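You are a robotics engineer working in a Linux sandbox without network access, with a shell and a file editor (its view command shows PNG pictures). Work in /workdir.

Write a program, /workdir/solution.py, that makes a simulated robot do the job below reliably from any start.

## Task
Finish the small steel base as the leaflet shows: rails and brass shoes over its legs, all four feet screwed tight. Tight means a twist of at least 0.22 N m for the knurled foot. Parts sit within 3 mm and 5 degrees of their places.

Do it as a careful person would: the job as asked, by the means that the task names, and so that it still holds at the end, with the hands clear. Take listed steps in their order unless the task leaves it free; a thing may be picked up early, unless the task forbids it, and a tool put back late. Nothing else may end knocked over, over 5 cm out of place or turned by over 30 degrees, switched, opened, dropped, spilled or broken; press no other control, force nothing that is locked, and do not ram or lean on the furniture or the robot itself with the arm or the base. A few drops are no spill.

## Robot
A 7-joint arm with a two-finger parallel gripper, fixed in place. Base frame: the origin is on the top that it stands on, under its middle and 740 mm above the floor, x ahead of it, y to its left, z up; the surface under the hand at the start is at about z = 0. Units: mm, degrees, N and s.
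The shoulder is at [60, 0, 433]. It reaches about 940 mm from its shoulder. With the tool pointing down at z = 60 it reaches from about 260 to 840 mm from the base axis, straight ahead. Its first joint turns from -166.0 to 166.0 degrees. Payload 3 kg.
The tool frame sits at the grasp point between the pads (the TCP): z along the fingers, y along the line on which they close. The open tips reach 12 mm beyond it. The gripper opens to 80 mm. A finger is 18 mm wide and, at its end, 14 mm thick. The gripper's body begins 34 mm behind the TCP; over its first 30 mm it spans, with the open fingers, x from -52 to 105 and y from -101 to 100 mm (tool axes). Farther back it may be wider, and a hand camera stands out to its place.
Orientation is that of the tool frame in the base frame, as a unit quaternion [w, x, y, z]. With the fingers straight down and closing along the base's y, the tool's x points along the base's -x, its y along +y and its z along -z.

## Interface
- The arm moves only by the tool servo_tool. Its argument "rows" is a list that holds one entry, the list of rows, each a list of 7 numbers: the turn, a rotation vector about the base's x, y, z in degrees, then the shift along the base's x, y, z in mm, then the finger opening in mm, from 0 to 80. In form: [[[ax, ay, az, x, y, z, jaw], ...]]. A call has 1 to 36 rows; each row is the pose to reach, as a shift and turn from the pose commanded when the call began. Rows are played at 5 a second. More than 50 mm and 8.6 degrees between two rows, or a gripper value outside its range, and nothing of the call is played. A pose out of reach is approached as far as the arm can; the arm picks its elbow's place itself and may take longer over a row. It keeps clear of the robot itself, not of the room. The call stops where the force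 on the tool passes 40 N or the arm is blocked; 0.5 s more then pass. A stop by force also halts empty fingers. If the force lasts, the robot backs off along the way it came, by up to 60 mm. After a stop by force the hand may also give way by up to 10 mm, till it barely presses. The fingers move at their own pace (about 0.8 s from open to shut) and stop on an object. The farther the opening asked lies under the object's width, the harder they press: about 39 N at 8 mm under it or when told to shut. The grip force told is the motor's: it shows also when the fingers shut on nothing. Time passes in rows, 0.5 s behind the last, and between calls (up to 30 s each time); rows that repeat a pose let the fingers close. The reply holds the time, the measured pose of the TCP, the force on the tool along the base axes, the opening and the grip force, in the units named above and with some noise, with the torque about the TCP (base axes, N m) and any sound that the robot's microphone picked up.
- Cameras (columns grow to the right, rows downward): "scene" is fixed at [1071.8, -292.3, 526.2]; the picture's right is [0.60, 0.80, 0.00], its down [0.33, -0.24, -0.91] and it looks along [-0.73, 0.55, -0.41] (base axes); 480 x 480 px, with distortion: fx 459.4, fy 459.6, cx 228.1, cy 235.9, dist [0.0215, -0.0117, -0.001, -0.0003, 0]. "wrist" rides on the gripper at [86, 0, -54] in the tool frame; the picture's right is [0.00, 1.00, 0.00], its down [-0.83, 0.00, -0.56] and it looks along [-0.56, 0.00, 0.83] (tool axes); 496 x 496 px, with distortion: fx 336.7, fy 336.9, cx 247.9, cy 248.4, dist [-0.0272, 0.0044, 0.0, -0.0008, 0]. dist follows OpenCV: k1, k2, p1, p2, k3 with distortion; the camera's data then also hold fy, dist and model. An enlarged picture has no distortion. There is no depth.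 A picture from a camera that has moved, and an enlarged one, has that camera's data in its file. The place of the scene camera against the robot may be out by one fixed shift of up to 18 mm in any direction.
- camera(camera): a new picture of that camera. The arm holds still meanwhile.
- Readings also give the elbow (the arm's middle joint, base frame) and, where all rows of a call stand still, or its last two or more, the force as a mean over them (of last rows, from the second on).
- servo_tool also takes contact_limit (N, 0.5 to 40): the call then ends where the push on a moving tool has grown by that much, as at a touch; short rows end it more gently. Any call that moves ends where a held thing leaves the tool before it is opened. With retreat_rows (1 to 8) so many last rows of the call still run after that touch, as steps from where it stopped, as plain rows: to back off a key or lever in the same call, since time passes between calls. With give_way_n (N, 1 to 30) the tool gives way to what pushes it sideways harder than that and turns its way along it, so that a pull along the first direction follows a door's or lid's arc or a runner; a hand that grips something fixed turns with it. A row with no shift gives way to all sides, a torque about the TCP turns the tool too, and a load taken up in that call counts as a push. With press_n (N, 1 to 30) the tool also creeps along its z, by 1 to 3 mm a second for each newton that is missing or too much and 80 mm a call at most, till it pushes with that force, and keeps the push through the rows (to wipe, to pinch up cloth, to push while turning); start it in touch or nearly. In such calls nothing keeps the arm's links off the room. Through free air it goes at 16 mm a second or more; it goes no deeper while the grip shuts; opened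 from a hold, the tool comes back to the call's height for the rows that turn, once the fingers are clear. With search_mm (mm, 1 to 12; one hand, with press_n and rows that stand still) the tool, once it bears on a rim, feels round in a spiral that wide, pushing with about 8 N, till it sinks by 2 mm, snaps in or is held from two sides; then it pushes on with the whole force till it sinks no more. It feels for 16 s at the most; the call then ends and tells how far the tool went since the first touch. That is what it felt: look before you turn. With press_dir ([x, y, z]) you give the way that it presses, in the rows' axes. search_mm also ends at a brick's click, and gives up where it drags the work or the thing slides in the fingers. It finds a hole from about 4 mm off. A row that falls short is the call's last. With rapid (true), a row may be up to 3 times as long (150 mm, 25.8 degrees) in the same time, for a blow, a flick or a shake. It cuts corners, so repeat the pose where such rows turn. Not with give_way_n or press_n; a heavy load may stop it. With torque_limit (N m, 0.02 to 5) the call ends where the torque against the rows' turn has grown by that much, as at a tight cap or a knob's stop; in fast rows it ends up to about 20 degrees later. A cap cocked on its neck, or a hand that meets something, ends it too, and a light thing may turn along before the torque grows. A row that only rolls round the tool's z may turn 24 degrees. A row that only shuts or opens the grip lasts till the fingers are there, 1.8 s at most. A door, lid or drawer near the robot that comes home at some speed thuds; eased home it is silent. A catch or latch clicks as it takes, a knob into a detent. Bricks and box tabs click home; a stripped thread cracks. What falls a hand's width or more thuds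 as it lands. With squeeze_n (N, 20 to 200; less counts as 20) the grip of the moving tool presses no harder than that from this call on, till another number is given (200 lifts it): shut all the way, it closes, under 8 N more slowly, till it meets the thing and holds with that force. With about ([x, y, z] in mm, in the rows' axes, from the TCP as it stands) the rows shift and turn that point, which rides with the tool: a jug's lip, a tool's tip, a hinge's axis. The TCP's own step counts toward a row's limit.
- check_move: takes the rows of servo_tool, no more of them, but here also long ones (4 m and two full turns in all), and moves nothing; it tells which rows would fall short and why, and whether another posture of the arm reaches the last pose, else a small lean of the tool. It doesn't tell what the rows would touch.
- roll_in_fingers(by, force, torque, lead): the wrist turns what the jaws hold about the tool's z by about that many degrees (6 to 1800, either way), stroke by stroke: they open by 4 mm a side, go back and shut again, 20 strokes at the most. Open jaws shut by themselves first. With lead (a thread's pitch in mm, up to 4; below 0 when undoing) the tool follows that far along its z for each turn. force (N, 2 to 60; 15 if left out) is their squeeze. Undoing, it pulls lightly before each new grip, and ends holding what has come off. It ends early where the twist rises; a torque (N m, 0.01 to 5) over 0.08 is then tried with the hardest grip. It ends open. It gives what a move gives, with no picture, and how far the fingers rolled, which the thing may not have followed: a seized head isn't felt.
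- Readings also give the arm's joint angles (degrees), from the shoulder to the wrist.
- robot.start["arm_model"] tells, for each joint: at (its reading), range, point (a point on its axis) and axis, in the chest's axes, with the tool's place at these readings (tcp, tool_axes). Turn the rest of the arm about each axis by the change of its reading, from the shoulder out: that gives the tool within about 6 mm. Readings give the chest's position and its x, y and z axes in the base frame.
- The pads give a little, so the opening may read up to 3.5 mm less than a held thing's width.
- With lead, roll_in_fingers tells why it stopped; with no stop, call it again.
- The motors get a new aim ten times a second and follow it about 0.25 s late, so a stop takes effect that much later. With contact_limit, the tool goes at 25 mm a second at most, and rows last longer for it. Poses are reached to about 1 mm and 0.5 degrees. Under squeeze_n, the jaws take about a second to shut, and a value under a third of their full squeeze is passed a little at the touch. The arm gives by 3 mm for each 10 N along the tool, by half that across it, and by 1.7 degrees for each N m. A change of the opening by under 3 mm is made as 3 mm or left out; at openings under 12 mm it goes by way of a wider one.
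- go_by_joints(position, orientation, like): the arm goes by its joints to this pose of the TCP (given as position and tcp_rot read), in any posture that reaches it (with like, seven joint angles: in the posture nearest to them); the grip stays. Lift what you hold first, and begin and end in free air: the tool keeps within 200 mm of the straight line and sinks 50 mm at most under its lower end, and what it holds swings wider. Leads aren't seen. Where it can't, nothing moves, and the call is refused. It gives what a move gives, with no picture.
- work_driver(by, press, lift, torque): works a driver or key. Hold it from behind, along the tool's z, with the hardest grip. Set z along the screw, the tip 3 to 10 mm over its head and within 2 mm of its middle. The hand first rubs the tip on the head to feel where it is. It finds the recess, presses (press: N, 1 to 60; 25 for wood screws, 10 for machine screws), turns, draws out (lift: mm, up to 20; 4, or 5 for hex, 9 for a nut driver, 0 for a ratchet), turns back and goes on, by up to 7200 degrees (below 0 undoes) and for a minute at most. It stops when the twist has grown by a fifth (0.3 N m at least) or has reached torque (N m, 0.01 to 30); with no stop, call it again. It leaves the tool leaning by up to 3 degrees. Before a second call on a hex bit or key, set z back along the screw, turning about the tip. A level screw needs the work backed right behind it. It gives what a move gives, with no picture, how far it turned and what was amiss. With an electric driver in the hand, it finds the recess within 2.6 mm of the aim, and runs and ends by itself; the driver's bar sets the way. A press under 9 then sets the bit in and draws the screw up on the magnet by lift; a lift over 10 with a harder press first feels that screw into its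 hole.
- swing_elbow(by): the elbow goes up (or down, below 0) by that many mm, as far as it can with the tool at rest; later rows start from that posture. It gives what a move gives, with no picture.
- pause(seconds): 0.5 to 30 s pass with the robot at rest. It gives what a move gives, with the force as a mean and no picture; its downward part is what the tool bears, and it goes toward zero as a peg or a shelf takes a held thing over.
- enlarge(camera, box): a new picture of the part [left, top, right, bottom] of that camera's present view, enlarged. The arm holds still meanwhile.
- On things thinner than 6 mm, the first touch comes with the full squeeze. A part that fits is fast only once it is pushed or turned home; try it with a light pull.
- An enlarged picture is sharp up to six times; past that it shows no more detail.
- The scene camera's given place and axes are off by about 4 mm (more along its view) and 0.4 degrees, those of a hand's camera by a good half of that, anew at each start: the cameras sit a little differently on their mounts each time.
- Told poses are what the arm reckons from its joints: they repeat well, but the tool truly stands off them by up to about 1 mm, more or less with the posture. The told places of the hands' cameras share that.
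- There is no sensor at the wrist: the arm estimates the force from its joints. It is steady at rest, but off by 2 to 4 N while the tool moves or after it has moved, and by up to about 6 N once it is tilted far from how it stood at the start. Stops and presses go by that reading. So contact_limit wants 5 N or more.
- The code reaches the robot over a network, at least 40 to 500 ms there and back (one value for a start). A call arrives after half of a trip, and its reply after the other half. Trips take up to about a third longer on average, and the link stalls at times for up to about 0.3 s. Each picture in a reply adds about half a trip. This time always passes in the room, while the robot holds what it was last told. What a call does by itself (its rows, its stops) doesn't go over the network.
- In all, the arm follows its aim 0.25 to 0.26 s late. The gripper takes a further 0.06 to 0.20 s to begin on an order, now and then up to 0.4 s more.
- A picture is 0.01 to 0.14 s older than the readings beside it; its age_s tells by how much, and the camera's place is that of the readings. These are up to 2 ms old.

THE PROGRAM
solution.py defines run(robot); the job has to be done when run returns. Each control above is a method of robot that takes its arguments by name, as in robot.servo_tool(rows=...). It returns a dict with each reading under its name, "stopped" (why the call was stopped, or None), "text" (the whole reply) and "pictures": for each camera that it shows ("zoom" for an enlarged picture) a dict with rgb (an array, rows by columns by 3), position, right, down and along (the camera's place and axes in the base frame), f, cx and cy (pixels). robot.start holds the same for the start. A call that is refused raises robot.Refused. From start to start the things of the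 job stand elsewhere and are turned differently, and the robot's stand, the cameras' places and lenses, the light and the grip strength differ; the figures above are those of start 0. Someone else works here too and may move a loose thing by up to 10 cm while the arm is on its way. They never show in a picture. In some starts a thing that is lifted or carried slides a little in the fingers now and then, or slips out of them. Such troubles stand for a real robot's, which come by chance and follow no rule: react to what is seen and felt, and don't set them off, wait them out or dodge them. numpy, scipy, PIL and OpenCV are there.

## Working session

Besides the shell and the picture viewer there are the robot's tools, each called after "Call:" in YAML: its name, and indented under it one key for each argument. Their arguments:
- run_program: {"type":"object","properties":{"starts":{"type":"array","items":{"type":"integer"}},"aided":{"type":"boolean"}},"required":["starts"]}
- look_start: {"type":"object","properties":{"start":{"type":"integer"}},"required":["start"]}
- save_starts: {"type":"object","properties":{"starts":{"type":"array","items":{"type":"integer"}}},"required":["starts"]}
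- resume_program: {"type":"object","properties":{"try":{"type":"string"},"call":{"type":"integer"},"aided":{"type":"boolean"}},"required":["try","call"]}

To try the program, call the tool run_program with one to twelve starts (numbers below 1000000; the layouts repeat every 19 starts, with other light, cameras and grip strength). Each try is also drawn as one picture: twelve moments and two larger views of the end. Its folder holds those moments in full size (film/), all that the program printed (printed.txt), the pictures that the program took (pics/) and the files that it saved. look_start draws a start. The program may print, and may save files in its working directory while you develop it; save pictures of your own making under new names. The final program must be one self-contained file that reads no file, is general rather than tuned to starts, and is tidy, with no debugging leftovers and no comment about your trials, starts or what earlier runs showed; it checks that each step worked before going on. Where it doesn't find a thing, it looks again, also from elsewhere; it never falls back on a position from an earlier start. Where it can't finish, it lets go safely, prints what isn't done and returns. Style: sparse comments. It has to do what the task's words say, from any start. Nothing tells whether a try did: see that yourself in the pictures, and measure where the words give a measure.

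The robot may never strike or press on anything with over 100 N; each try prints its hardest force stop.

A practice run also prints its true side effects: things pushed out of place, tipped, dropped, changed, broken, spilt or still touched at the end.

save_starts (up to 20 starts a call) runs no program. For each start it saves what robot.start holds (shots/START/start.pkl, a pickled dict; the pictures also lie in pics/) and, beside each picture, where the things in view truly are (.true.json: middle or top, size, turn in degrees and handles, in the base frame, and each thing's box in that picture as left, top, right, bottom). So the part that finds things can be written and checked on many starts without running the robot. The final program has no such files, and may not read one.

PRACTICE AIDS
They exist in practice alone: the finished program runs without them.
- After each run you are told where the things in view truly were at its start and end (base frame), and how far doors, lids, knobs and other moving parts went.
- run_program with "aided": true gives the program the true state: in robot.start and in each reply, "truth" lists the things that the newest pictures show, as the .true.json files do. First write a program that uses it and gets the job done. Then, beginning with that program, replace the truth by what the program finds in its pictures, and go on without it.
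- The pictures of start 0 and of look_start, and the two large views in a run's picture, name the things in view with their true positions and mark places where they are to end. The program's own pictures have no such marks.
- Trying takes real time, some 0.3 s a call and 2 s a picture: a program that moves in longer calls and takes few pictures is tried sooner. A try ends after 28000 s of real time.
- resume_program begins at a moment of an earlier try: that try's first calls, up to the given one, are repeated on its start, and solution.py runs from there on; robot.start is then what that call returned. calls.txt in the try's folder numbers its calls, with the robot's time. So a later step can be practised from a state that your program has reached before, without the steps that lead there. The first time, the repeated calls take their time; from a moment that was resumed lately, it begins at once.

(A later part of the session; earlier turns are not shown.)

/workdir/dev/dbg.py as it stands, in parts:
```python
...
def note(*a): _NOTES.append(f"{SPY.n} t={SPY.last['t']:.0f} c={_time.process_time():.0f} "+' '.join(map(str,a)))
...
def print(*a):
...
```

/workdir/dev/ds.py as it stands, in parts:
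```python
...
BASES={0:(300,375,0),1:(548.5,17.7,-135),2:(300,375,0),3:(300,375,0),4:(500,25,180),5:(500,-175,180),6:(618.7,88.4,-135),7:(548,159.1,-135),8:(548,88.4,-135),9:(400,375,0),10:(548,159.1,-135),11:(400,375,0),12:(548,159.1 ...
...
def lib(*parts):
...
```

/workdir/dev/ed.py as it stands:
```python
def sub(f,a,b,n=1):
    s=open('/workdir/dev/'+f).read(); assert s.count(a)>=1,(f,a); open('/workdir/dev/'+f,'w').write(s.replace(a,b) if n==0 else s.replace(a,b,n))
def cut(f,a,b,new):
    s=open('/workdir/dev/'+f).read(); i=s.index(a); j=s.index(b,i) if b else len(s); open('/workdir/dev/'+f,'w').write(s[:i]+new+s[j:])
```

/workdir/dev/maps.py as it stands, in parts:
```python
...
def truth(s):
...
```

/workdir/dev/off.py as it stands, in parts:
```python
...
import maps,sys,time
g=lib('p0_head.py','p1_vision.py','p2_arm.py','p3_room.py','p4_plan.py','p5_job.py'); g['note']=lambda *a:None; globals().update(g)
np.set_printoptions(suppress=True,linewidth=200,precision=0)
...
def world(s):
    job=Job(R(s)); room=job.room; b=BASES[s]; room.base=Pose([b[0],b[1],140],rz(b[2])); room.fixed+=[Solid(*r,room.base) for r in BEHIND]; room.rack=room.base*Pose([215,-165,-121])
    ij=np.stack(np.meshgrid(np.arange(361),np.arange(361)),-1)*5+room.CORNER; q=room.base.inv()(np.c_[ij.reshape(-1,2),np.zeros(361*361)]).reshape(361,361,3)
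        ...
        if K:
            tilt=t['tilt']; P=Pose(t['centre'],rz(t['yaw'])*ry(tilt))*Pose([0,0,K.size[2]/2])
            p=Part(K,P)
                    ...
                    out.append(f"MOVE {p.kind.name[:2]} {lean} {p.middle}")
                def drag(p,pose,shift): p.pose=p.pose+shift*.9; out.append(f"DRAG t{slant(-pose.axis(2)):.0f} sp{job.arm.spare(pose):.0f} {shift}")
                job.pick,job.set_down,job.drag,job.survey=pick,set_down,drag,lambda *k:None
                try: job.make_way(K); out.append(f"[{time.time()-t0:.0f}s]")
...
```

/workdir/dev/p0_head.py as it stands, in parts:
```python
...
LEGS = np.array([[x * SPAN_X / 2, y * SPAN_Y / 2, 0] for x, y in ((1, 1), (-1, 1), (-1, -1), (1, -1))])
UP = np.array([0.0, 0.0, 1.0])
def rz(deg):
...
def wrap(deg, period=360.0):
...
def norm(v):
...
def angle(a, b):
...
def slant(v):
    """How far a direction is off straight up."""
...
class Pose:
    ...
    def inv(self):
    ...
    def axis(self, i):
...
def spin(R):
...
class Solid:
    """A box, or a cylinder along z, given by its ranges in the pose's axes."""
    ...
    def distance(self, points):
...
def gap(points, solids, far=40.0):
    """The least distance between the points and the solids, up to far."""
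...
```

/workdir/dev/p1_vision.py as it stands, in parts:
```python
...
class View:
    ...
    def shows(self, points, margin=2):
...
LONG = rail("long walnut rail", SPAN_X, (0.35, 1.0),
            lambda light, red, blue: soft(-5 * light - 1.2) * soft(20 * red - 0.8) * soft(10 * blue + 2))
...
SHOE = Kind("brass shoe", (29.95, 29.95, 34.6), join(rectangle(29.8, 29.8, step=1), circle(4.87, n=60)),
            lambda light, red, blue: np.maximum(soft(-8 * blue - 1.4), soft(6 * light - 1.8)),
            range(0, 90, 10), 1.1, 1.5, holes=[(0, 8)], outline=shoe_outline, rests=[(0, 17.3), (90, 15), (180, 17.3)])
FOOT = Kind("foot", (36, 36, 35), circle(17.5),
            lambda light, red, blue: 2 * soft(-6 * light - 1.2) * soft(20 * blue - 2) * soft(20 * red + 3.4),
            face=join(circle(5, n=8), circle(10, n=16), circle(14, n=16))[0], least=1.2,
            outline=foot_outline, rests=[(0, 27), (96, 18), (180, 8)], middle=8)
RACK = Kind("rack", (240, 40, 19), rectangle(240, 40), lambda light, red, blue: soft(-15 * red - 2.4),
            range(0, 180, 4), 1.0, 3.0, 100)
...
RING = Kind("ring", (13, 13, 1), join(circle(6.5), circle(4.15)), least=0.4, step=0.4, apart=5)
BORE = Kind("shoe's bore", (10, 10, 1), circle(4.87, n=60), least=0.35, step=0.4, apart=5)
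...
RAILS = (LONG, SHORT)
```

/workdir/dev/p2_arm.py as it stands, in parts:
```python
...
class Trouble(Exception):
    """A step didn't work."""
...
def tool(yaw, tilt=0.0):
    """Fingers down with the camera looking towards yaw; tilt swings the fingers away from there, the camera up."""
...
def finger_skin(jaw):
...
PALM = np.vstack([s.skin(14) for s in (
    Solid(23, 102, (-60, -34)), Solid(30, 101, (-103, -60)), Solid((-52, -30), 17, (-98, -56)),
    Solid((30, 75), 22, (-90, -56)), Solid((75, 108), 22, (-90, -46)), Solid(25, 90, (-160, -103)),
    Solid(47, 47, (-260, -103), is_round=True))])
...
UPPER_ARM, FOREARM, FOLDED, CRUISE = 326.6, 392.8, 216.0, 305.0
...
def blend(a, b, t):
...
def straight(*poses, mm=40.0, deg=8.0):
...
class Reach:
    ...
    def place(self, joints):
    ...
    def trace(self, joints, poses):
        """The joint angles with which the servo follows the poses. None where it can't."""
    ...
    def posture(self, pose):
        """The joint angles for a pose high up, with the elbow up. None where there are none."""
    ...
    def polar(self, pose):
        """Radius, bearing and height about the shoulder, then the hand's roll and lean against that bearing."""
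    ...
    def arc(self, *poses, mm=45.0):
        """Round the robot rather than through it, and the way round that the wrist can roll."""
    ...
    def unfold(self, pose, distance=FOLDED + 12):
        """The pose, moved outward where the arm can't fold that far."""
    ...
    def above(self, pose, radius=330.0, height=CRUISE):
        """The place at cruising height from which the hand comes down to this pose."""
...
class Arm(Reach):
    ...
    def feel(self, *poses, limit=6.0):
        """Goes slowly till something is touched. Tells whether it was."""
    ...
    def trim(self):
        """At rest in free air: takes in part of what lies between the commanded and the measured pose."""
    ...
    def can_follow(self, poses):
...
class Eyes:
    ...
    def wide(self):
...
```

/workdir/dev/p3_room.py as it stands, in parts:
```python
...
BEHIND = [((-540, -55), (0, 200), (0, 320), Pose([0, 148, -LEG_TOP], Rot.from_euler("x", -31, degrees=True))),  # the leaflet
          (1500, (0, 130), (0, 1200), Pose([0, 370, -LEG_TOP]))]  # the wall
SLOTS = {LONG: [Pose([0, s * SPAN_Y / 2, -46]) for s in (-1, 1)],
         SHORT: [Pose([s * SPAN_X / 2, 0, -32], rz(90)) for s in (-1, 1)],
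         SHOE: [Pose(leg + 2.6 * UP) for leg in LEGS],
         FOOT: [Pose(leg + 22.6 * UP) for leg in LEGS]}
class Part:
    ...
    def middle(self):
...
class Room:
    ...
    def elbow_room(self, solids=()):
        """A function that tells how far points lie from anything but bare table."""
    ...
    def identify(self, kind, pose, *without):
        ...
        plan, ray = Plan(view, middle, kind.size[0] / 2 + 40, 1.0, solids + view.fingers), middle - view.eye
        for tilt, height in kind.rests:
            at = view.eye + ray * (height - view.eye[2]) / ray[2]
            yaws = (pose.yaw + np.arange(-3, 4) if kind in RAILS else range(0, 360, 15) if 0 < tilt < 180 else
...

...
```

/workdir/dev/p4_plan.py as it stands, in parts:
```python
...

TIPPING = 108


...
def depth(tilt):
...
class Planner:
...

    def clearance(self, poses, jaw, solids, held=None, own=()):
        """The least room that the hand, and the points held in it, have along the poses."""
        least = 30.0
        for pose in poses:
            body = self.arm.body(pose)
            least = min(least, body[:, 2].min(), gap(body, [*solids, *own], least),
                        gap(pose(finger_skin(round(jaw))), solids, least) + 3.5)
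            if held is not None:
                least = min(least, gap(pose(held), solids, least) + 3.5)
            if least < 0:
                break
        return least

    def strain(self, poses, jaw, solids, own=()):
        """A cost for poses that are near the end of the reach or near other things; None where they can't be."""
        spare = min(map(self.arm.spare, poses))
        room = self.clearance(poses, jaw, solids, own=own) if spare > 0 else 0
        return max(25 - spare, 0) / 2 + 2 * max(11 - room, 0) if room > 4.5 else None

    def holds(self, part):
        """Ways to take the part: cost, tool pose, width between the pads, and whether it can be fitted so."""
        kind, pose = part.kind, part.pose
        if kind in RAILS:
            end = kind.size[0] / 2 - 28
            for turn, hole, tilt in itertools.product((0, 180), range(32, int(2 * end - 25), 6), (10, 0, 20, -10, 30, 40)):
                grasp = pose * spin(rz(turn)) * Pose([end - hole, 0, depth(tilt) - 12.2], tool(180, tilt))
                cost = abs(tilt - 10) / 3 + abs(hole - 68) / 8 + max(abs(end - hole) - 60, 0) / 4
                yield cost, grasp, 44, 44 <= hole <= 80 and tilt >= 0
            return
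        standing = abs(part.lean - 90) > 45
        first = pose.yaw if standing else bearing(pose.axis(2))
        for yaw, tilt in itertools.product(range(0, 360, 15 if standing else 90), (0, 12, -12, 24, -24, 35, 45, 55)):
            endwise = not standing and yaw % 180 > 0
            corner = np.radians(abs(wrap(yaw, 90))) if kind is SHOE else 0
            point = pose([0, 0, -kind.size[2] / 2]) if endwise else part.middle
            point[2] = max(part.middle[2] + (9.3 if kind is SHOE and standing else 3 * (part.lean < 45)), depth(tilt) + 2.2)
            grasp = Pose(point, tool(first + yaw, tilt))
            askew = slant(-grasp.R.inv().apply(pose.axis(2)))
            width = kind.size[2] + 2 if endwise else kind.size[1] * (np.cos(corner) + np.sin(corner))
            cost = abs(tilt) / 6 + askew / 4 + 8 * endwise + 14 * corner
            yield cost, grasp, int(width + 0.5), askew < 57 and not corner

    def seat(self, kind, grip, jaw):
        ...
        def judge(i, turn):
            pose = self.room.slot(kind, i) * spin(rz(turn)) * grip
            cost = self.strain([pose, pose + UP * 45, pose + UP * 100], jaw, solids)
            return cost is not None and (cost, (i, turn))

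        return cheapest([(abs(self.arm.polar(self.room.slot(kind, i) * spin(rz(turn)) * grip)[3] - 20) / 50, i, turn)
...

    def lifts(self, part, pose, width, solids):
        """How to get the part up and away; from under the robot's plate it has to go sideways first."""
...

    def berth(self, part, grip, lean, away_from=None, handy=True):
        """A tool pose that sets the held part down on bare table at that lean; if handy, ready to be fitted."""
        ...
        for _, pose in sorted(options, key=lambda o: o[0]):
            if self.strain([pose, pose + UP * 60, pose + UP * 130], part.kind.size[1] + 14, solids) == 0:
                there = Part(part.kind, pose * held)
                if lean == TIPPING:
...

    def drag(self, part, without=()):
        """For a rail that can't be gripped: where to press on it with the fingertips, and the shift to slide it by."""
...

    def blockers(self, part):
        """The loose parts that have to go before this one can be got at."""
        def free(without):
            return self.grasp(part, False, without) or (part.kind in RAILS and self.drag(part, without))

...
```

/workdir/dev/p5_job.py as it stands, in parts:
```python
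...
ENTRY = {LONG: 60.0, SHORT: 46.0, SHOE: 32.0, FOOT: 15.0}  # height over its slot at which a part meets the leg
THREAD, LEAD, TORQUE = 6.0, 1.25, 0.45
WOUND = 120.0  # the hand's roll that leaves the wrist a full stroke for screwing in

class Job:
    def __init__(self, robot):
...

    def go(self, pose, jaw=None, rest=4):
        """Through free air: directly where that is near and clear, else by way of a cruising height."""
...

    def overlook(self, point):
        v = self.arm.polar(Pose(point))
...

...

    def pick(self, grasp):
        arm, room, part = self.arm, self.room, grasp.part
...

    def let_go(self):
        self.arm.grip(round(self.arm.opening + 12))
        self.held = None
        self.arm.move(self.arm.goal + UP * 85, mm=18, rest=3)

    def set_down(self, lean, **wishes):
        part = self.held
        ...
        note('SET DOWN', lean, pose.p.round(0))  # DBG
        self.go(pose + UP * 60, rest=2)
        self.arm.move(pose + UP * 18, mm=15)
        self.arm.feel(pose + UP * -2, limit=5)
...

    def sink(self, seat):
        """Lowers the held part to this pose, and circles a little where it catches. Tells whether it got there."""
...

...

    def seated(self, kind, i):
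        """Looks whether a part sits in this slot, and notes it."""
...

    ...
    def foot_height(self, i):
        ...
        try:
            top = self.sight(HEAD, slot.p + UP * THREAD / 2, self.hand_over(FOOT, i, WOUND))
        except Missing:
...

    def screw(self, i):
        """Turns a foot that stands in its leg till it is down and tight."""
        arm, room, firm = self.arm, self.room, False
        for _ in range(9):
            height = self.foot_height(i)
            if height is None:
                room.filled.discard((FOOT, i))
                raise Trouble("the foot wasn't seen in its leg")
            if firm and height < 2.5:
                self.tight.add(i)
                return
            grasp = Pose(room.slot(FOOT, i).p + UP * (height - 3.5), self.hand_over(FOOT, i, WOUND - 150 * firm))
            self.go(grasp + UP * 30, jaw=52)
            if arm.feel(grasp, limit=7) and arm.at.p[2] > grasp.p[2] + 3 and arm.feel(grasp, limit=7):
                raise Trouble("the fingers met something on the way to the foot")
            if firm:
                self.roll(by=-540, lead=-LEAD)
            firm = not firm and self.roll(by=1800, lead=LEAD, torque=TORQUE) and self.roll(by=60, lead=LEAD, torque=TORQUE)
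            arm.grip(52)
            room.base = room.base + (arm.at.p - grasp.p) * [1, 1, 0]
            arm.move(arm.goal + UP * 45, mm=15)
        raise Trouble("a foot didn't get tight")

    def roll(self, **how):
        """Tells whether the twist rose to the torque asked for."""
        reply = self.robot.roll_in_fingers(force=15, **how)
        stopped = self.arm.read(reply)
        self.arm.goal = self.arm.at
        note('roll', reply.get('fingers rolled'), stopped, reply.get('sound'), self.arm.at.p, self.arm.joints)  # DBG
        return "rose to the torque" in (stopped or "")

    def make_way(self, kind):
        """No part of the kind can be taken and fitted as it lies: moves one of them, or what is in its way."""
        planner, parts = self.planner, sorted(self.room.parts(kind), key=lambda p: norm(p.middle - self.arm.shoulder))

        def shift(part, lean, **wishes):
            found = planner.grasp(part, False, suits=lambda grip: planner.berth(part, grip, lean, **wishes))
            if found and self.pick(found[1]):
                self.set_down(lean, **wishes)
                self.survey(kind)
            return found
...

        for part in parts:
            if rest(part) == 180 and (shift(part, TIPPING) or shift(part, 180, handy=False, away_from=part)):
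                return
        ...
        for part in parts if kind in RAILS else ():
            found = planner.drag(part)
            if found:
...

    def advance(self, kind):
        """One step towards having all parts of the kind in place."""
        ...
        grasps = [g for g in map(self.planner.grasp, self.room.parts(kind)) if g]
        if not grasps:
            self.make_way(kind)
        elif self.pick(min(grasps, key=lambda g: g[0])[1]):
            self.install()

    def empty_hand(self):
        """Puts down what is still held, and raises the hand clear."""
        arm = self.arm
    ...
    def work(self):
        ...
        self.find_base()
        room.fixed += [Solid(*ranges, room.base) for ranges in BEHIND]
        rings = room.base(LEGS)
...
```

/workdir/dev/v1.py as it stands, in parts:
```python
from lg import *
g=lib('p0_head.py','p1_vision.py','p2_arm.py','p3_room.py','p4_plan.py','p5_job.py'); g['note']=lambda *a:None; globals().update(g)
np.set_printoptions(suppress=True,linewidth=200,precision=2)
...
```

```bash
cd /workdir/dev; python3 - <<'EOF'
from ds import *
import maps
g=lib('p0_head.py'); globals().update(g)
for s in range(19):
    b=BASES[s]; B=Pose([b[0],b[1],0],rz(b[2])); seen=[]
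    for t in maps.truth(s):
        if any(k in t['name'] for k in('foot','shoe','rail')):
            c=np.array(t['centre']); q=B.inv()(c)-[215,-165,0]
            nominal={'knur':18,'bras':17,'long':7,'shor':7}[t['name'][:4]]
            if (t['tilt'] or abs(c[2]-nominal)>1) and all(norm(c-o)>8 for o in seen): seen.append(c); print(s,t['name'][:7],c,t['tilt'],t['yaw'],'rack frame',q[:2].round())
EOF
```

```text
0 knurled [617. 210.  22.] 0 0.0 rack frame [102.   0.]
1 knurled [255. -42.  22.] 0 -135.0 rack frame [35. -0.]
2 knurled [549. 210.  22.] 0 0.0 rack frame [34.  0.]
2 knurled [617. 210.  22.] 0 0.0 rack frame [102.   0.]
3 knurled [603. 183.  21.] 5 177.0 rack frame [ 88. -27.]
7 knurled [351.  76.  18.] 180 -132.0 rack frame [-17.  84.]
8 knurled [273.  86.  21.] 6 -68.0 rack frame [-19. -28.]
9 knurled [717. 210.  22.] 0 0.0 rack frame [102.   0.]
10 knurled [255. 100.  22.] 0 -135.0 rack frame [34. -0.]
11 knurled [581. 210.  22.] 0 0.0 rack frame [-34.   0.]
11 knurled [717. 210.  22.] 0 0.0 rack frame [102.   0.]
12 knurled [255. 100.  22.] 0 -135.0 rack frame [34. -0.]
13 knurled [302. -61.  18.] 96 180.0 rack frame [-17.  51.]
14 knurled [352. 196.  22.] 0 174.0 rack frame [-102.    0.]
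15 knurled [513. 210.  22.] 0 0.0 rack frame [-102.    0.]
16 knurled [ 310. -110.   18.] 96 143.0 rack frame [-12. -51.]
17 knurled [327. 103.  18.] 96 -129.0 rack frame [-19. -52.]
```

```bash
cd /workdir/dev; python3 - <<'EOF'
from ed import *
cut('p4_plan.py','    def clearance(self','    def holds(self','''    def clearance(self, poses, jaw, solids, held=None, own=()):
        """The least room that the hand, and the points held in it, have along the poses."""
        least = 30.0
        for pose in poses:
            palm = pose(PALM)
            least = min(least, palm[:, 2].min(), gap(palm, [*solids, *own], least),
                        gap(pose(finger_skin(round(jaw))), solids, least) + 3.5)
            if held is not None:
                least = min(least, gap(pose(held), solids, least) + 3.5)
            if least < 0:
                break
        return least

    def arm_room(self, postures, solids):
        """The least room that the arm's links have in these postures."""
        return min(min(gap(points, solids, 30), points[:, 2].min()) for points in map(self.arm.links, postures))

    def rehearse(self, joints, poses, solids):
        """The least room that the arm's links have along the poses, and the joint angles at their end."""
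        postures = None if joints is None else self.arm.trace(joints, poses)
        return (-99, None) if postures is None else (self.arm_room(postures, solids), postures[-1])

    def descend(self, poses, jaw, solids, own=()):
        """A cost for coming down along these poses, and the joint angles there. None where it can't be done."""
        arm, spare = self.arm, min(map(self.arm.spare, poses))
        room = self.clearance(poses[::-1], jaw, solids, own=own) if spare > 0 else 0
        if room < 4.5:
            return None
        top = arm.above(poses[0])
        down = arm.arc(top, poses[0])
        if self.clearance(down, jaw, solids) < 4.5:
            return None
        links, joints = self.rehearse(arm.posture(top), down + straight(*poses), solids)
        if links < 4.5:
            return None
        return max(25 - spare, 0) / 2 + 2 * max(11 - min(room, links), 0) + max(abs(joints[4]) - 45, 0) / 8, joints

    def route(self, pose, then, jaw, solids, held):
        """A free way to the pose, from which the arm can go on along then.

        Gives the poses to play first, the pose and posture to swing to (or None), and the poses to play last.
        """
        arm, pace = self.arm, 45.0 if held is None else 35.0
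        need = min(self.clearance([arm.goal, pose], jaw, solids, held) - 1.5, 14)

        def room(joints, path, then=()):
            links, joints = self.rehearse(joints, path, solids)
            if links > -99 and then and arm.trace(joints, then) is None:
                return -99, None
            return min(links, self.clearance(path, jaw, solids, held)), joints

        def options():
            tidy = arm.posture(arm.above(arm.goal))
            if tidy is not None and abs(wrap(arm.joints[0] - tidy[0])) < 50:
                ways = [()] * (norm((pose.p - arm.goal.p)[:2]) < 280 and angle(pose.R, arm.goal.R) < (60 if held is None else 15))
                ways += [(arm.above(arm.goal, r, 215), arm.above(pose, r, 215)) for r in (330, 430) if held is not None]
                for marks in ways:
                    path = arm.arc(arm.goal, *marks, pose, mm=pace)
                    free, joints = room(arm.joints, path, then)
                    if free > -99 and abs(joints[2]) < 60 and abs(joints[4]) < 100:
                        yield free, (path, None, [])
            for z, (first, last) in itertools.product((CRUISE, CRUISE + 70), ((330, 330), (430, 330), (430, 430), (520, 520))):
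                start, end = arm.above(arm.goal, first, z), arm.above(pose, last, z)
                up, down, there = arm.arc(arm.goal, start, mm=pace), arm.arc(end, pose, mm=pace), arm.posture(end)
                for path in [up + arm.arc(start, end, mm=pace)] * (held is not None) + [up]:
                    free, joints = room(arm.joints, path)
                    if joints is not None and there is not None:
                        swing = np.linspace(joints, there, 3 + int(np.abs(there - joints).max() / 9))
                        free = min(free, self.arm_room(swing, solids), room(there, down, then)[0],
                                   self.clearance(list(map(arm.place, swing)), jaw, solids, held))
                        yield free, (path, (end, there), down)

        best = -99, None
        for option in options():
            best = max(best, option, key=lambda o: o[0])
            if best[0] >= need:
                break
        note('route', round(best[0]), round(need), best[1] and (len(best[1][0]), best[1][1] is not None, len(best[1][2]))) if best[0] < need else 0  # DBG
        return best[1] if best[0] >= min(need, 3) else None

''')
sub('p4_plan.py','''            cost = self.strain([pose, pose + UP * 45, pose + UP * 100], jaw, solids)
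            return cost is not None and (cost, (i, turn))
''','''            found = self.descend([pose + UP * 100, pose + UP * 45, pose], jaw, solids)
            return found and (found[0], (i, turn))
''')
cut('p4_plan.py','    def lifts(self','    def berth(self','''    def lifts(self, part, pose, joints, width, solids):
        """How to get the part up and away; from under the robot's plate it has to go sideways first."""
        arm, skin = self.arm, part.skin()
        skin = skin[np.min([s.distance(skin) for s in solids], axis=0) > -1]
        held, need = pose.inv()(skin), min(gap(skin, solids) + 2.5, 9)
        options = [(abs(rise - 90) / 100, [Pose(arm.unfold(pose + UP * z).p - pose.p) for z in (25, rise)])
                   for rise in (90, 160, 40)]
        options += [(2 + back / 40, [Pose(UP * 6), *(Pose(p.p - pose.p) for p in (aside, arm.unfold(aside + UP * 70)))])
                    for back in (25, 50) for aside in [pose + UP * 6 + pose.axis(2) * -back] if slant(-pose.axis(2)) > 20]
        if gap(skin, STAND, 70) < 70:
            pitches = (0, 15, 25, 35) if part.kind in RAILS else (0,)
            for pitch, yaw, shift, up in itertools.product(pitches, range(0, 360, 45), (20, 35, 50, 70, 90, 115), (10, 26)):
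                out = rz(part.pose.yaw + yaw).apply([1, 0, 0])
                if (not pitch or yaw % 180 == 0) and out @ (part.middle - arm.shoulder) > 0:
                    heel = Pose(part.middle - out * part.kind.size[0] / 2)
                    free = heel * Pose(out * shift + UP * up, Rot.from_rotvec(np.cross(out, UP) * pitch, degrees=True)) * heel.inv()
                    options += [(3 + shift / 15 + pitch / 12 + (rise + up) / 200, [Pose(UP * (up - 2)), free, free + UP * rise + out * on])
                                for rise, on in ((70, 0), (70, 20), (140, 20))]

        def judge(moves):
            marks = [pose] + [m * pose for m in moves]
            if min(map(arm.spare, marks)) < 0 or self.clearance(marks[::-1], width, solids, held) < min(need, 4.5):
                return None
            path = straight(*marks, mm=22)
            if self.clearance(path, width, solids, held) < min(need, 4.5):
                return None
            path += arm.arc(marks[-1], arm.above(marks[-1], 430 if part.kind is LONG else 330))
            room = self.clearance(path[3:], width, solids, held)
            links, after = self.rehearse(joints, path, solids) if room > min(need, 4.5) else (0, None)
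            return links > 4.5 and abs(after[4]) < 90 and (max(min(need + 4, 13) - room, 0) / 2, moves)

        return cheapest(options, judge, 4)

    def grasp(self, part, to_fit=True, without=(), suits=None):
        """The best grasp of a part, one that it can be fitted with if so asked. Gives the cost and the grasp."""
        solids, own = self.room.solids(part, *without), part.solids()

        def judge(pose, width, play):
            if any(norm(pose.p - p.p) < 12 and angle(pose.R, p.R) < 8 for p in self.refused):
                return None
            if self.clearance([pose], part.kind.size[1], solids) < 4:
                return None
            found, grip = self.descend(self.approach(pose), width + play, solids, own), part.pose.inv() * pose
            seat = found and (self.seat(part.kind, grip, width + 10) if to_fit else (0,))
            lifts = seat and self.lifts(part, pose, found[1], width, solids)
            if lifts and (suits is None or suits(grip)):
                return found[0] + seat[0] + lifts[0], Grasp(part, grip, width, width + play, lifts[1])
            return None

        options = [(cost + abs(self.arm.polar(pose)[3] - 20) / 50 + extra, pose, width, play)
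                   for cost, pose, width, fits in self.holds(part) if fits or not to_fit
                   for extra, play in ((0, 14), (2, 9), (6, 5))]
        return cheapest(options, judge, 6)

''')
sub('p4_plan.py','''            if self.strain([pose, pose + UP * 60, pose + UP * 130], part.kind.size[1] + 14, solids) == 0:
''','''            found = self.descend([pose + UP * 130, pose + UP * 60, pose], part.kind.size[1] + 14, solids)
            if found and found[0] == 0:
''')
cut('p4_plan.py','    def drag(self','    def blockers(self','''    def pinches(self, part):
        """Ways to pinch a rail's end, with one finger in its hole: cost and tool pose."""
        for turn, yaw, tilt in itertools.product((0, 180), (90, -90), (0, 10, -10, 18, -18, 24, -24, 30, 36)):
            end = part.pose * spin(rz(turn)) * Pose([part.kind.size[0] / 2 - 7.5, 0, 0], rz(yaw))
            yield abs(tilt) / 4, end * Pose([7 * np.sin(np.radians(tilt)), 0, depth(tilt) - 9.5], tool(0, tilt))

    def tow(self, part, without=()):
        """For a rail that can't be gripped across: a pinch whose lifts slide it over the table to a better place."""
        arm, solids, skin = self.arm, self.room.solids(part, *without), part.skin(15)
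        bare, need = self.room.elbow_room(), min(gap(skin, solids) - 1, 8)
        pinches = [(cost + found[0], pose, found[1]) for cost, pose in self.pinches(part)
                   if not any(norm(pose.p - p.p) < 12 and angle(pose.R, p.R) < 4 for p in self.refused)
                   for found in [self.descend(self.approach(pose), PINCH + 12, solids)] if found]
        pinches.sort(key=lambda p: p[0])

        def worth(there):
            radius = norm((there.middle - arm.shoulder)[:2])
            return max(radius - 700, 420 - radius, 0) / 4 + max(110 - gap(there.skin(30), solids, 110), 0) / 8

        options = []
        for length, way, turn in itertools.product((30, 55, 80, 110, 150), range(0, 360, 30), (0, 12, -12, 25, -25, 45, -45)):
            move = Pose(part.middle + rz(part.pose.yaw + way).apply([length, 0, 0]), rz(turn)) * Pose(-part.middle)
            there = Part(part.kind, move * part.pose)
            if worth(there) < worth(part) + 3 and bare(move(skin)).min() >= min(bare(skin).min(), 15):
                options.append((worth(there) + length / 40 + abs(turn) / 12, move, there))
        fallback, checks = None, 8
        for _, move, there in sorted(options, key=lambda o: o[0]):
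            for _, pose, joints in pinches[:6]:
                path = straight(pose, move * pose, mm=20, deg=4)
                if (min(gap((p * pose.inv())(skin), solids) for p in path) < need
                        or self.clearance(path + self.approach(path[-1]), PINCH + 12, solids) < 6
                        or self.rehearse(joints, path + self.approach(path[-1])[::-1], solids)[0] < 6):
                    continue
                found = Grasp(part, part.pose.inv() * pose, PINCH, PINCH + 12, [move])
                after, checks = self.grasp(there, without=[part, *without]), checks - 1
                if after and after[0] < 14:
                    return found
                fallback = max(fallback or (-999,), (-after[0] if after else -worth(there) - 100, found), key=lambda f: f[0])
                break
            if not checks:
                break
        return fallback and fallback[1]

''')
sub('p4_plan.py','self.drag(part, without))','self.tow(part, without))')
sub('p4_plan.py','TIPPING = 108\n','TIPPING, PINCH = 108, 15  # a lean at which a part on its head falls over; the wall at a rail\'s end\n')
EOF
sed -n 1,30p p4_plan.py
```

```text
# ---------------------------------------------------------------- planning

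TIPPING, PINCH = 108, 15  # a lean at which a part on its head falls over; the wall at a rail's end


def cheapest(options, judge, enough=12):
    """options are (cost, ...); judge refuses one, or gives a further cost and its result. Gives both for the best."""
    best = None
    for cost, *option in sorted(options, key=lambda o: o[0]):
        if best and (cost >= best[0] - 1 or not enough):
            break
        verdict = judge(*option)
        enough -= bool(verdict)
        if verdict and (not best or cost + verdict[0] < best[0]):
            best = cost + verdict[0], verdict[1]
    return best


def depth(tilt):
    """How far the fingertips reach below the grasp point."""
    return 12 * np.cos(np.radians(tilt)) + 9.5 * abs(np.sin(np.radians(tilt)))


class Grasp:
    """grip is the tool's pose in the part's frame; lifts are the moves, in the room's frame, that free the part."""

    def __init__(self, part, grip, width, jaw, lifts):
        self.part, self.grip, self.width, self.jaw, self.lifts = part, grip, width, jaw, lifts
```

```bash
cd /workdir/dev; python3 - <<'EOF'
from ed import *
sub('p4_plan.py','''                found = Grasp(part, part.pose.inv() * pose, PINCH, PINCH + 12, [move])''','''                found = Grasp(part, part.pose.inv() * pose, PINCH, PINCH + 12, [Pose(UP * 2.5), move + UP * 2.5])''')
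cut('p5_job.py','THREAD, LEAD, TORQUE','class Job','''THREAD, STROKE, SQUEEZE = 6.0, 150.0, 26.0  # at this squeeze the pads slip on a foot only once it is tight


''')
cut('p5_job.py','    def go(self','    def overlook','''    def go(self, pose, jaw=None, rest=4, then=()):
        """Through free air to a pose, in a posture from which the arm can go on along then."""
        arm, held = self.arm, self.held and Part(self.held.kind, self.grip.inv()).skin(14)
        route = self.planner.route(pose, then, max(arm.opening, jaw or 0), self.room.solids(self.held), held)
        if route is None:
            raise Trouble("no free way for the hand was found")
        path, swing, onward = route
        if swing:
            arm.play(path, jaw)
            arm.swing(*swing)
            path = onward
        arm.play(path + [pose] * rest, jaw)
        if rest > 2:
            arm.trim()

''')
cut('p5_job.py','    def pick(self','    def let_go','''    def take(self, grasp):
        """Shuts the fingers on a part. Gives the tool's pose, or None where the grasp has to be planned anew."""
        arm, room, planner, part = self.arm, self.room, self.planner, grasp.part
        note('PICK', part.kind.name, part.middle.round(0), round(part.lean), 'grip', grasp.grip.p.round(0), 'tilt', round(slant(-(part.pose * grasp.grip).axis(2))), 'jaw', grasp.jaw, 'lifts', len(grasp.lifts))  # DBG
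        planned = part.pose * grasp.grip
        way = planner.approach(planned)
        onward = straight(*way, *(m * planned for m in grasp.lifts))
        self.go(way[0], jaw=grasp.jaw, then=onward)
        if not arm.can_follow(onward):
            planner.refused.append(planned)
            return None
        view = self.eyes.wide()
        for other in room.loose:
            skin = other.skin(12)
            if other is not part and gap(planned(finger_skin(grasp.jaw)), other.solids()) < 12 and view.shows(skin).mean() > 0.3:
                room.locate(other, view)
        if not room.locate(part, view):
            room.loose.remove(part)
            again = part.kind not in RAILS and room.identify(part.kind, part.pose)
            if not again:
                raise Trouble(f"the {part.kind.name} isn't where it was")
            room.loose.append(again)
            return None
        holds = planner.pinches(part) if grasp.width == PINCH else planner.holds(part)
        pose = min((hold[1] for hold in holds), key=lambda p: norm(p.p - planned.p) + angle(p.R, planned.R))
        way = planner.approach(pose)
        if planner.clearance(way[1:], grasp.jaw, room.solids(part)) < 3.8:
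            note('no room')  # DBG
            return None
        if arm.feel(*way[1:], limit=7) and norm(arm.at.p - pose.p) > 2.5 and arm.feel(pose, limit=6):
            if norm(arm.at.p - pose.p) > 3:
                planner.refused.append(planned)
                arm.move(way[1], way[0], mm=15)
                raise Trouble(f"the fingers met something on the way to the {part.kind.name}")
        arm.grip(0, squeeze_n=200)
        note('shut', arm.opening)  # DBG
        if not min(part.kind.size[1], grasp.width) - 6 < arm.opening < grasp.width + 2.5:
            arm.grip(grasp.jaw)
            arm.move(way[1], way[0], mm=15)
            raise Trouble(f"the fingers missed the {part.kind.name}")
        return pose

    def pick(self, grasp):
        part, pose = grasp.part, self.take(grasp)
        if pose:
            self.held, self.grip = part, part.pose.inv() * self.arm.at
            self.arm.move(*(m * pose for m in grasp.lifts), mm=18, deg=4, rest=2)
            if grasp.width < part.kind.size[1] + 1:
                self.check_grip()
        return bool(pose)

    def tow(self, grasp):
        arm, pose = self.arm, self.take(grasp)
        if pose:
            arm.move(*(m * pose for m in grasp.lifts), mm=8, deg=2, rest=1)
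            grasp.part.pose = grasp.lifts[-1] * grasp.part.pose + UP * -2.5
            arm.grip(grasp.jaw)
            arm.move(*self.planner.approach(arm.goal)[1::-1], mm=15)

''')
sub('p5_job.py','''        self.go(pose + UP * 60, rest=2)
''','''        self.go(pose + UP * 60, rest=2, then=straight(pose + UP * 60, pose))
''')
cut('p5_job.py','    def sink(self','    def seated(self','''    def sink(self, seat, enough):
        """Lowers the held part towards this pose, and circles a little where it catches. Tells whether it got near enough."""
        arm, goal = self.arm, seat * self.grip
        for attempt in range(5):
            arm.feel(goal, limit=6 if attempt < 3 else 9)
            height = arm.at.p[2] - goal.p[2]
            note('sink', round(height, 1), (arm.at.p - goal.p)[:2])  # DBG
            if height < enough:
                return True
            if attempt in (1, 3):
                centre = goal + UP * (height - 1.5)
                arm.play([centre + rz(1200 * s).apply([2.8 * np.sin(np.pi * s), 0, 0]) for s in np.linspace(0, 1, 34)],
                         may_stop=True)
        return False

    def aim(self, kind, grip, afresh):
        """Chooses the slot for a part held so, and measures the base there. Gives the slot's number and the part's pose."""
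        room, found = self.room, self.planner.seat(kind, grip, kind.size[1] + 10)
        if not found:
            raise Trouble(f"the {kind.name} can't be fitted as it lies in the fingers")
        i, turn = found[1]
        slot = SLOTS[kind][i] * spin(rz(turn))
        R = (room.base * slot * grip).R
        if kind in RAILS:
            marks = [(RING, slot([s * (kind.size[0] / 2 - 28), 0, 0]) * [1, 1, 0]) for s in np.array([1, -1]) * np.sign(grip.axis(0)[0])]
        else:
            marks = [(BORE, SLOTS[SHOE][k].p) if (SHOE, k) in room.filled else (RING, LEGS[k])
                     for k in (i, *(k for k in (3 - i, i ^ 1, i ^ 2) if (FOOT, k) not in room.filled))]
        (mark, own), pairs = marks[0], []
        pairs.append((own, self.sight(mark, room.base(own), R)))
        shift = pairs[0][1] - room.base(own)
        if len(marks) > 1 and (afresh or norm(shift[:2]) > 3.5):
            pairs.append((marks[1][1], self.sight(marks[1][0], room.base(marks[1][1]) + shift, R, False)))
        note('SLOT', i, turn, [(seen - room.base(own)).round(1) for own, seen in pairs])  # DBG
        if not self.fix_base(pairs):
            raise Trouble("the legs aren't where they were")
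        self.fix_base(pairs[:1])
        return i, room.base * slot

    def install(self):
        part, kind, arm, room = self.held, self.held.kind, self.arm, self.room
        for attempt in range(3):
            i, seat = self.aim(kind, self.grip, kind in RAILS and attempt > 0)
            over = (seat + UP * (ENTRY[kind] + 22)) * self.grip
            self.go(over, then=straight(over, seat * self.grip))
            self.check_grip()
            if kind is FOOT:
                seat = Pose(seat.p, Rot.align_vectors([UP], [part.pose.axis(2)])[0] * part.pose.R)
            arm.move((seat + UP * (ENTRY[kind] + 5)) * self.grip, mm=5, deg=1.5, rest=2)
            note('over', (seat.inv() * arm.at * self.grip.inv()).p, round(wrap((arm.at * self.grip.inv()).yaw - seat.yaw), 2))  # DBG
            home = self.sink(seat + UP * (THREAD - 1), 2.5) if kind is FOOT else self.sink(seat + UP * 0.5, 4.5)
            if home and kind not in RAILS:
                self.check_grip()
                note('entered', round(part.pose.p[2] - seat.p[2], 1), round(part.lean, 1))  # DBG
                home = part.pose.p[2] - seat.p[2] < 5.5 + THREAD * (kind is FOOT) and part.lean < 12
            if home:
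                self.let_go()
                room.loose.remove(part)
                if kind is FOOT:
                    room.filled.add((kind, i))
                elif not self.seated(kind, i):
                    raise Trouble(f"the {kind.name} wasn't seen in its place")
                return
            arm.move(arm.goal + UP * (seat.p[2] + ENTRY[kind] + 25 - (arm.at * self.grip.inv()).p[2]), mm=5, rest=2)
            self.check_grip()
        raise Trouble(f"the {kind.name} didn't go onto its leg")

''')
sub('p5_job.py','self.hand_over(FOOT, i, WOUND))','self.hand_over(FOOT, i, 45))')
cut('p5_job.py','    def screw(self','    def make_way','''    def screw(self, i):
        """Turns a foot that stands in its leg till it is down and tight."""
        arm, room, firm = self.arm, self.room, False
        for _ in range(5):
            height = self.foot_height(i)
            if height is None:
                room.filled.discard((FOOT, i))
                raise Trouble("the foot wasn't seen in its leg")
            if firm and height < 2.5:
                self.tight.add(i)
                return
            grasp = Pose(room.slot(FOOT, i).p + UP * max(height - 9.5, -3.5), self.hand_over(FOOT, i, 45))
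            ends = [Pose(grasp.p - UP * s * 0.26, rz(-s * STROKE / 2) * grasp.R) for s in (-1, 1)]
            self.go(grasp + UP * 35, jaw=50, then=straight(grasp + UP * 35, grasp, *ends))
            if arm.feel(grasp, limit=7) and arm.at.p[2] > grasp.p[2] + 3 and arm.feel(grasp, limit=7):
                raise Trouble("the fingers met something on the way to the foot")
            if firm:
                self.strokes(*ends[::-1], 4)
            firm = self.strokes(*ends, 18)
            arm.grip(50)
            arm.move(arm.goal + UP * 45, mm=15)
        raise Trouble("a foot didn't get tight")

    def strokes(self, start, end, most):
        """Turns the foot stroke by stroke. Tells whether it resisted through three in a row."""
        arm, free, resisted = self.arm, [], []
        for _ in range(most):
            arm.play([arm.goal] * 2 + [blend(arm.goal, start, t / 7) for t in range(1, 8)], jaw=48)
            free.append(arm.twist)
            arm.grip(0, squeeze_n=SQUEEZE)
            if not 30 < arm.opening < 40:
                raise Trouble("the fingers missed the foot")
            twists = []
            for k in range(0, 10, 2):
                arm.play([blend(start, end, (k + t) / 10) for t in (1, 2)])
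                twists.append(arm.twist)
            resisted.append(np.mean(twists))
            note('stroke', round(free[-1], 2), np.array(twists), arm.opening, (arm.at.p - arm.goal.p))  # DBG
            if len(free) >= 4 and min(resisted[-3:]) - np.mean(free) > 0.14 and end.p[2] < start.p[2]:
                return True
        return False

''')
cut('p5_job.py','''            found = planner.drag(part)''','''        for part in parts:
            for other''','''            found = planner.tow(part)
            if found:
                self.tow(found)
                return self.survey(kind)
''')
cut('p5_job.py','    def drag(self','    def advance','')
sub('p5_job.py','''        if not grasps:
            self.make_way(kind)
        elif self.pick(min(grasps, key=lambda g: g[0])[1]):
            self.install()''','''        if not grasps:
            return self.make_way(kind)
        grasp = min(grasps, key=lambda g: g[0])[1]
        if kind in RAILS:
            self.aim(kind, grasp.grip, True)
        if self.pick(grasp):
            self.install()''')
sub('p5_job.py','''            self.held = None
        arm.move(arm.goal + UP * np.clip''','''            self.held = None
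        if not self.held and not arm.jaw:
            arm.grip(round(arm.opening + 12))
        arm.move(arm.goal + UP * np.clip''')
sub('p5_job.py','room.fixed += [Solid(*ranges, room.base) for ranges in BEHIND]','room.fixed += [Solid(*ranges, room.base * pose) for *ranges, pose in BEHIND]')
sub('p3_room.py','''        for tilt, height in kind.rests:
            at = view.eye''','''        racked = kind is FOOT and self.rack and gap(middle[None] * [1, 1, 0], Part(RACK, self.rack).solids()) < 10
        for tilt, height in kind.rests:
            height += 4.3 * (bool(racked) and not tilt)
            at = view.eye''')
sub('off.py','Solid(*r,room.base) for r in BEHIND','Solid(*r,room.base*p) for *r,p in BEHIND')
sub('off.py','''def drag(p,pose,shift): p.pose=p.pose+shift*.9; out.append(f"DRAG t{slant(-pose.axis(2)):.0f} sp{job.arm.spare(pose):.0f} {shift}")''','''def drag(G): p=G.part; pose=p.pose*G.grip; m,y=p.middle,p.pose.yaw; p.pose=G.lifts[-1]*p.pose+UP*-2.5; out.append(f"TOW t{slant(-pose.axis(2)):.0f} sp{job.arm.spare(pose):.0f} {p.middle-m} {wrap(p.pose.yaw-y):.0f}")''')
sub('off.py','job.pick,job.set_down,job.drag,','job.pick,job.set_down,job.tow,')
sub('off.py',"tilt=t['tilt']; P=Pose(t['centre'],","tilt=t['tilt']; P=Pose(np.array(t['centre'])-UP*.4*(K is FOOT),")
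EOF
(timeout 560 python3 off.py 0 2 4 6 8 10 12 14 16 18 > o1.txt 2>&1 &  timeout 560 python3 off.py 1 3 5 7 9 11 13 15 17 > o2.txt 2>&1; wait); cat o1.txt o2.txt
```

```text
0 lo15/t10L[8s] MOVE lo 0 [-35. 359.   7.] [17s] lo11/t10 sh0/t10 sh1/t10 br0/t0 br1/t0 br11/t12 FAIL brass shoe [array([246., 240.,  17.])] fo1/t0 fo4/t0 fo5/t12 fo22/t12
2 lo24/t10L[11s] MOVE lo 0 [  9. 358.   7.] [16s] lo5/t10 sh1/t10 MOVE sh 0 [527. 473.   7.] [4s] sh25/t20 br6/t12 br12/t0j9 br15/t12 br16/t12 fo0/t0 fo4/t0 fo5/t0 fo21/t24
4 lo6/t10 lo14/t10 MOVE sh 0 [ 317. -207.    7.] [2s] sh2/t10 MOVE sh 0 [ 362. -168.    7.] [7s] sh26/t0 br1/t0 br1/t0 br32/t35L MOVE br 0 [692. 240.  17.] [2s] br2/t0 fo0/t0 fo0/t0 fo1/t0 fo1/t0
6 lo2/t10 TOW t18 sp33 [-145.   39.    0.] 0 [2s] lo3/t10 sh2/t10 TOW t0 sp237 [ -28. -106.    0.] 0 [2s] sh2/t10 br0/t0 br1/t0 br3/t0 br8/t12 fo2/t0 fo6/t12 fo16/t35 fo18/t35
8 lo5/t10 lo7/t10 sh2/t10 TOW t18 sp279 [  51. -141.    0.] 0 [2s] sh2/t10 br11/t12 br29/t35j9 br29/t55L br31/t24 fo0/t0 fo0/t0 fo22/t24 FAIL foot [array([273.,  85.,  30.])]
10 lo6/t10 MOVE lo 0 [614. 455.   7.] [2s] lo2/t10 sh3/t10 br1/t0 br0/t0 br2/t0 MOVE br 0 [227. 293.  17.] [2s] br4/t0 fo1/t0[4s] fo17/t12 fo18/t24 fo20/t12
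12 lo7/t10 TOW t10 sp22 [-110.   10.    0.] 25 [2s] lo2/t10 sh3/t10 MOVE sh 0 [ 556. -118.    7.] [2s] sh3/t10 br1/t0 br2/t0 br3/t0 MOVE br 0 [411. 427.  17.] [2s] br1/t0 fo1/t0 fo2/t0 fo19/t35 fo20/t12
14 lo2/t10 TOW t18 sp38 [-143.   46.    0.] 12 [2s] lo2/t10 sh3/t10 MOVE sh 0 [ 554. -148.    7.] [3s] sh3/t10 br0/t0 br24/t24 br36/t45L MOVE fo 0 [235. 282.  27.] [3s] MOVE br 0 [290. 369.  17.] [1s] br1/t0 fo0/t0 fo0/t0 fo0/t0 FAIL foot [array([352., 196.,  31.])]
16 lo2/t10 MOVE lo 0 [ 663. -407.    7.] [2s] lo1/t10 sh10/t0 sh17/t10 br1/t0 br2/t0 br21/t35 br34/t55L fo0/t0 fo5/t12 fo12/t24 MOVE fo 96 [ 377. -104.   19.] [11s] fo36/t55
18 lo3/t10 TOW t36 sp17 [-90. -63.   0.] 0 [2s] lo3/t10 sh3/t10 TOW t24 sp255 [  59. -138.    0.] 0 [2s] sh11/t10 br0/t0 br23/t45L br28/t55L br31/t45L fo0/t0 fo0/t0 fo0/t0 FAIL foot [array([175.,  90.,  27.])]
1 lo4/t10 lo5/t10 sh2/t10 MOVE sh 0 [ 517. -296.    7.] [3s] sh2/t10 br1/t0 br1/t0 br2/t0 br8/t12 fo2/t0 fo2/t0 fo11/t24 fo27/t12
3 lo21/t10L[39s] lo27/t10L[37s] sh1/t10 sh2/t10 br0/t0 br1/t0 br1/t0 br8/t12 fo0/t0 fo1/t0 fo12/t0 FAIL foot [array([179., 225.,  27.])]
5 lo2/t10 lo15/t10 sh3/t10 sh13/t0 br0/t0 br20/t24 br3/t0 MOVE br 0 [532.  43.  17.] [3s] br1/t0 fo0/t0 fo0/t0 fo27/t55 FAIL foot [array([215.,  41.,  27.])]
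7 lo2/t10 TOW t36 sp21 [-146.  -34.    0.] 12 [2s] lo2/t10 sh5/t10 MOVE sh 0 [ 568. -108.    7.] [2s] sh3/t10 br0/t0 br13/t12 br24/t35 br40/t35L fo0/t0 fo0/t0 fo34/t24 MOVE fo 108 [351. 326.  18.] [41s] fo35/t45
9 lo20/t40L MOVE lo 0 [170. 350.   7.] [4s] lo10/t30 sh10/t10 MOVE sh 0 [622. 420.   7.] [2s] sh7/t0 br1/t0 br1/t0 br16/t12 MOVE br 0 [417.  51.  17.] [3s] br1/t0 fo0/t0 fo0/t0 fo1/t0 fo5/t0
11 lo16/t30L MOVE lo 0 [ 57. 346.   7.] [6s] lo11/t10 sh1/t10 sh12/t0 br0/t0 br1/t0 br13/t12 MOVE br 0 [433.  59.  17.] [4s] br1/t0 fo0/t0 fo1/t0 fo5/t0 fo11/t0
13 lo10/t30 TOW t18 sp33 [-105.   34.    0.] -12 [1s] lo2/t10 sh3/t10 MOVE sh 0 [ 265. -287.    7.] [3s] sh16/t0 br1/t0 br2/t0 br6/t12 MOVE br 0 [547.  10.  17.] [3s] br16/t35 fo0/t0 fo0/t0 fo25/t45 MOVE fo 96 [368. 139.  19.] [9s] fo37/t55L
15 MOVE lo 0 [  7. 365.   7.] [11s] lo3/t10 MOVE lo 0 [162. 350.   7.] [5s] lo10/t30 sh1/t10 sh7/t10 br1/t0 br4/t0 br8/t12 br12/t0j9 fo0/t0 fo1/t0 fo1/t0 fo14/t0
17 lo2/t10 TOW t18 sp27 [-147.   31.    0.] 12 [2s] lo2/t10 sh2/t10 TOW t10 sp271 [  31. -147.   -0.] 0 [2s] sh3/t10 br0/t0 br1/t0 br3/t0 MOVE br 0 [537. 286.  17.] [3s] br2/t0 fo0/t0 fo1/t0 fo15/t35 MOVE fo 96 [321. 221.  19.] [3s] fo27/t45
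```

```bash
cd /workdir/dev; cat > why.py <<'EOF'
from off import *
import collections
def why(s,xy,stage,alone=True):
    job=world(s); room=job.room; pl=job.planner; arm=job.arm
    part=min(room.loose,key=lambda p:norm(p.middle[:2]-xy))
    for K in list(SLOTS)[:stage]:
        room.filled|={(K,i) for i in range(len(SLOTS[K]))}; room.loose=[p for p in room.loose if p.kind is not K]
    if alone: room.loose=[part]
    C=collections.Counter(); solids=room.solids(part); best=-99; ok=[]
    for c,pose,w,fits in pl.holds(part):
        way=pl.approach(pose)
        if min(map(arm.spare,way))<0: C['reach']+=1; continue
        if pl.clearance([pose],part.kind.size[1],solids)<4: C['shut']+=1; continue
        r=pl.clearance(way[::-1],w+9,solids,own=part.solids()); best=max(best,r)
        if r<4.5: C['hand']+=1; continue
        top=arm.above(way[0]); down=arm.arc(top,way[0])
        if pl.clearance(down,w+9,solids)<4.5: C['arc']+=1; continue
        l,q=pl.rehearse(arm.posture(top),down+straight(*way),solids)
        if l<4.5: C['trace' if q is None else 'links']+=1; continue
        if not pl.lifts(part,pose,q,w,solids): C['lift']+=1; continue
        ok.append((round(min(r,l)),round(slant(-pose.axis(2))),round(arm.polar(pose)[3])))
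        if not fits: C['reloc']+=1; continue
        if not pl.seat(part.kind,part.pose.inv()*pose,w+10): C['seat']+=1; continue
        C['ok']+=1
    print(s,part.kind.name[:7],part.middle,round(part.lean),'stage',stage,dict(C),'room',round(best,1),sorted(ok)[::-1][:3])
if __name__=='__main__':
  for s,xy,st in ((3,(179,225),3),(5,(215,41),3),(8,(273,85),3),(14,(352,196),3),(18,(175,90),3),(0,(246,240),2),(7,(351,76),3),(13,(293,-61),3),(16,(302,-104),3),(16,(460,-343),2),(14,(165,119),2),(18,(177,188),2)): why(s,xy,st); why(s,xy,0)
EOF
python3 why.py
```

```text
3 foot [179. 225.  27.] 0 stage 3 {'shut': 168, 'reach': 24} room -99 []
3 foot [179. 225.  27.] 0 stage 0 {'shut': 166, 'reach': 24, 'ok': 2} room 7.8 [(8, 55, -79), (7, 45, -79)]
5 foot [215.  41.  27.] 0 stage 3 {'reach': 74, 'shut': 113, 'hand': 5} room 3.3 []
5 foot [215.  41.  27.] 0 stage 0 {'reach': 74, 'shut': 113, 'hand': 5} room 3.3 []
8 foot [273.  85.  30.] 6 stage 3 {'trace': 12, 'shut': 146, 'hand': 7, 'ok': 1, 'links': 2, 'reach': 24} room 5.8 [(6, 12, 105)]
8 foot [273.  85.  30.] 6 stage 0 {'trace': 18, 'shut': 139, 'hand': 7, 'ok': 1, 'links': 3, 'reach': 24} room 5.8 [(6, 12, 105)]
14 foot [352. 196.  31.] 0 stage 3 {'shut': 163, 'reach': 24, 'trace': 5} room 4.9 []
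14 foot [352. 196.  31.] 0 stage 0 {'ok': 11, 'shut': 152, 'reach': 24, 'trace': 5} room 6.6 [(7, 0, 140), (7, 0, 50), (7, 0, -40)]
18 foot [175.  90.  27.] 0 stage 3 {'reach': 95, 'shut': 97} room -99 []
18 foot [175.  90.  27.] 0 stage 0 {'reach': 95, 'shut': 97} room -99 []
0 brass s [246. 240.  17.] 0 stage 2 {'shut': 165, 'reach': 27} room -99 []
0 brass s [246. 240.  17.] 0 stage 0 {'shut': 136, 'reach': 27, 'reloc': 19, 'hand': 4, 'ok': 5, 'lift': 1} room 11.7 [(12, 12, 97), (12, 12, 82), (11, 24, 97)]
7 foot [351.  76.   8.] 180 stage 3 {'shut': 159, 'reloc': 3, 'trace': 2, 'hand': 3, 'arc': 1, 'reach': 24} room 15.1 [(15, 24, 48), (6, 55, -102), (5, 12, 33)]
7 foot [351.  76.   8.] 180 stage 0 {'shut': 140, 'reloc': 15, 'trace': 9, 'arc': 1, 'hand': 3, 'reach': 24} room 15.1 [(15, 24, 78), (15, 24, 63), (15, 24, 48)]
13 foot [293. -61.  17.] 96 stage 3 {'shut': 28, 'trace': 1, 'reloc': 2, 'links': 1} room 13.1 [(7, 24, 104), (6, 45, 104)]
13 foot [293. -61.  17.] 96 stage 0 {'shut': 28, 'trace': 1, 'reloc': 2, 'links': 1} room 13.1 [(8, 24, 104), (6, 45, 104)]
16 foot [ 302. -104.   17.] 96 stage 3 {'shut': 18, 'trace': 4, 'reloc': 10} room 16.0 [(16, 24, 77), (16, 24, -103), (16, 12, 77)]
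16 foot [ 302. -104.   17.] 96 stage 0 {'shut': 18, 'trace': 4, 'reloc': 10} room 16.0 [(16, 24, 77), (16, 24, -103), (16, 12, 77)]
16 brass s [ 460. -343.   17.] 0 stage 2 {'shut': 142, 'lift': 1, 'reloc': 18, 'ok': 1, 'reach': 24, 'trace': 6} room 19.7 [(16, 45, 114), (16, 45, 54), (16, 35, 84)]
16 brass s [ 460. -343.   17.] 0 stage 0 {'ok': 6, 'shut': 90, 'trace': 17, 'reloc': 49, 'links': 2, 'lift': 2, 'hand': 2, 'reach': 24} room 24.6 [(25, 0, -21), (24, 0, -96), (23, 12, 174)]
14 brass s [165. 119.  17.] 0 stage 2 {'reach': 63, 'shut': 128, 'reloc': 1} room 9.7 [(10, 45, -46)]
14 brass s [165. 119.  17.] 0 stage 0 {'reach': 63, 'shut': 128, 'reloc': 1} room 9.7 [(10, 45, -46)]
18 brass s [177. 188.  17.] 0 stage 2 {'shut': 156, 'ok': 3, 'reloc': 9, 'reach': 24} room 13.0 [(13, 45, -48), (13, 45, -63), (12, 45, -33)]
18 brass s [177. 188.  17.] 0 stage 0 {'shut': 156, 'ok': 3, 'reloc': 9, 'reach': 24} room 13.0 [(13, 45, -48), (13, 45, -63), (12, 45, -33)]
```

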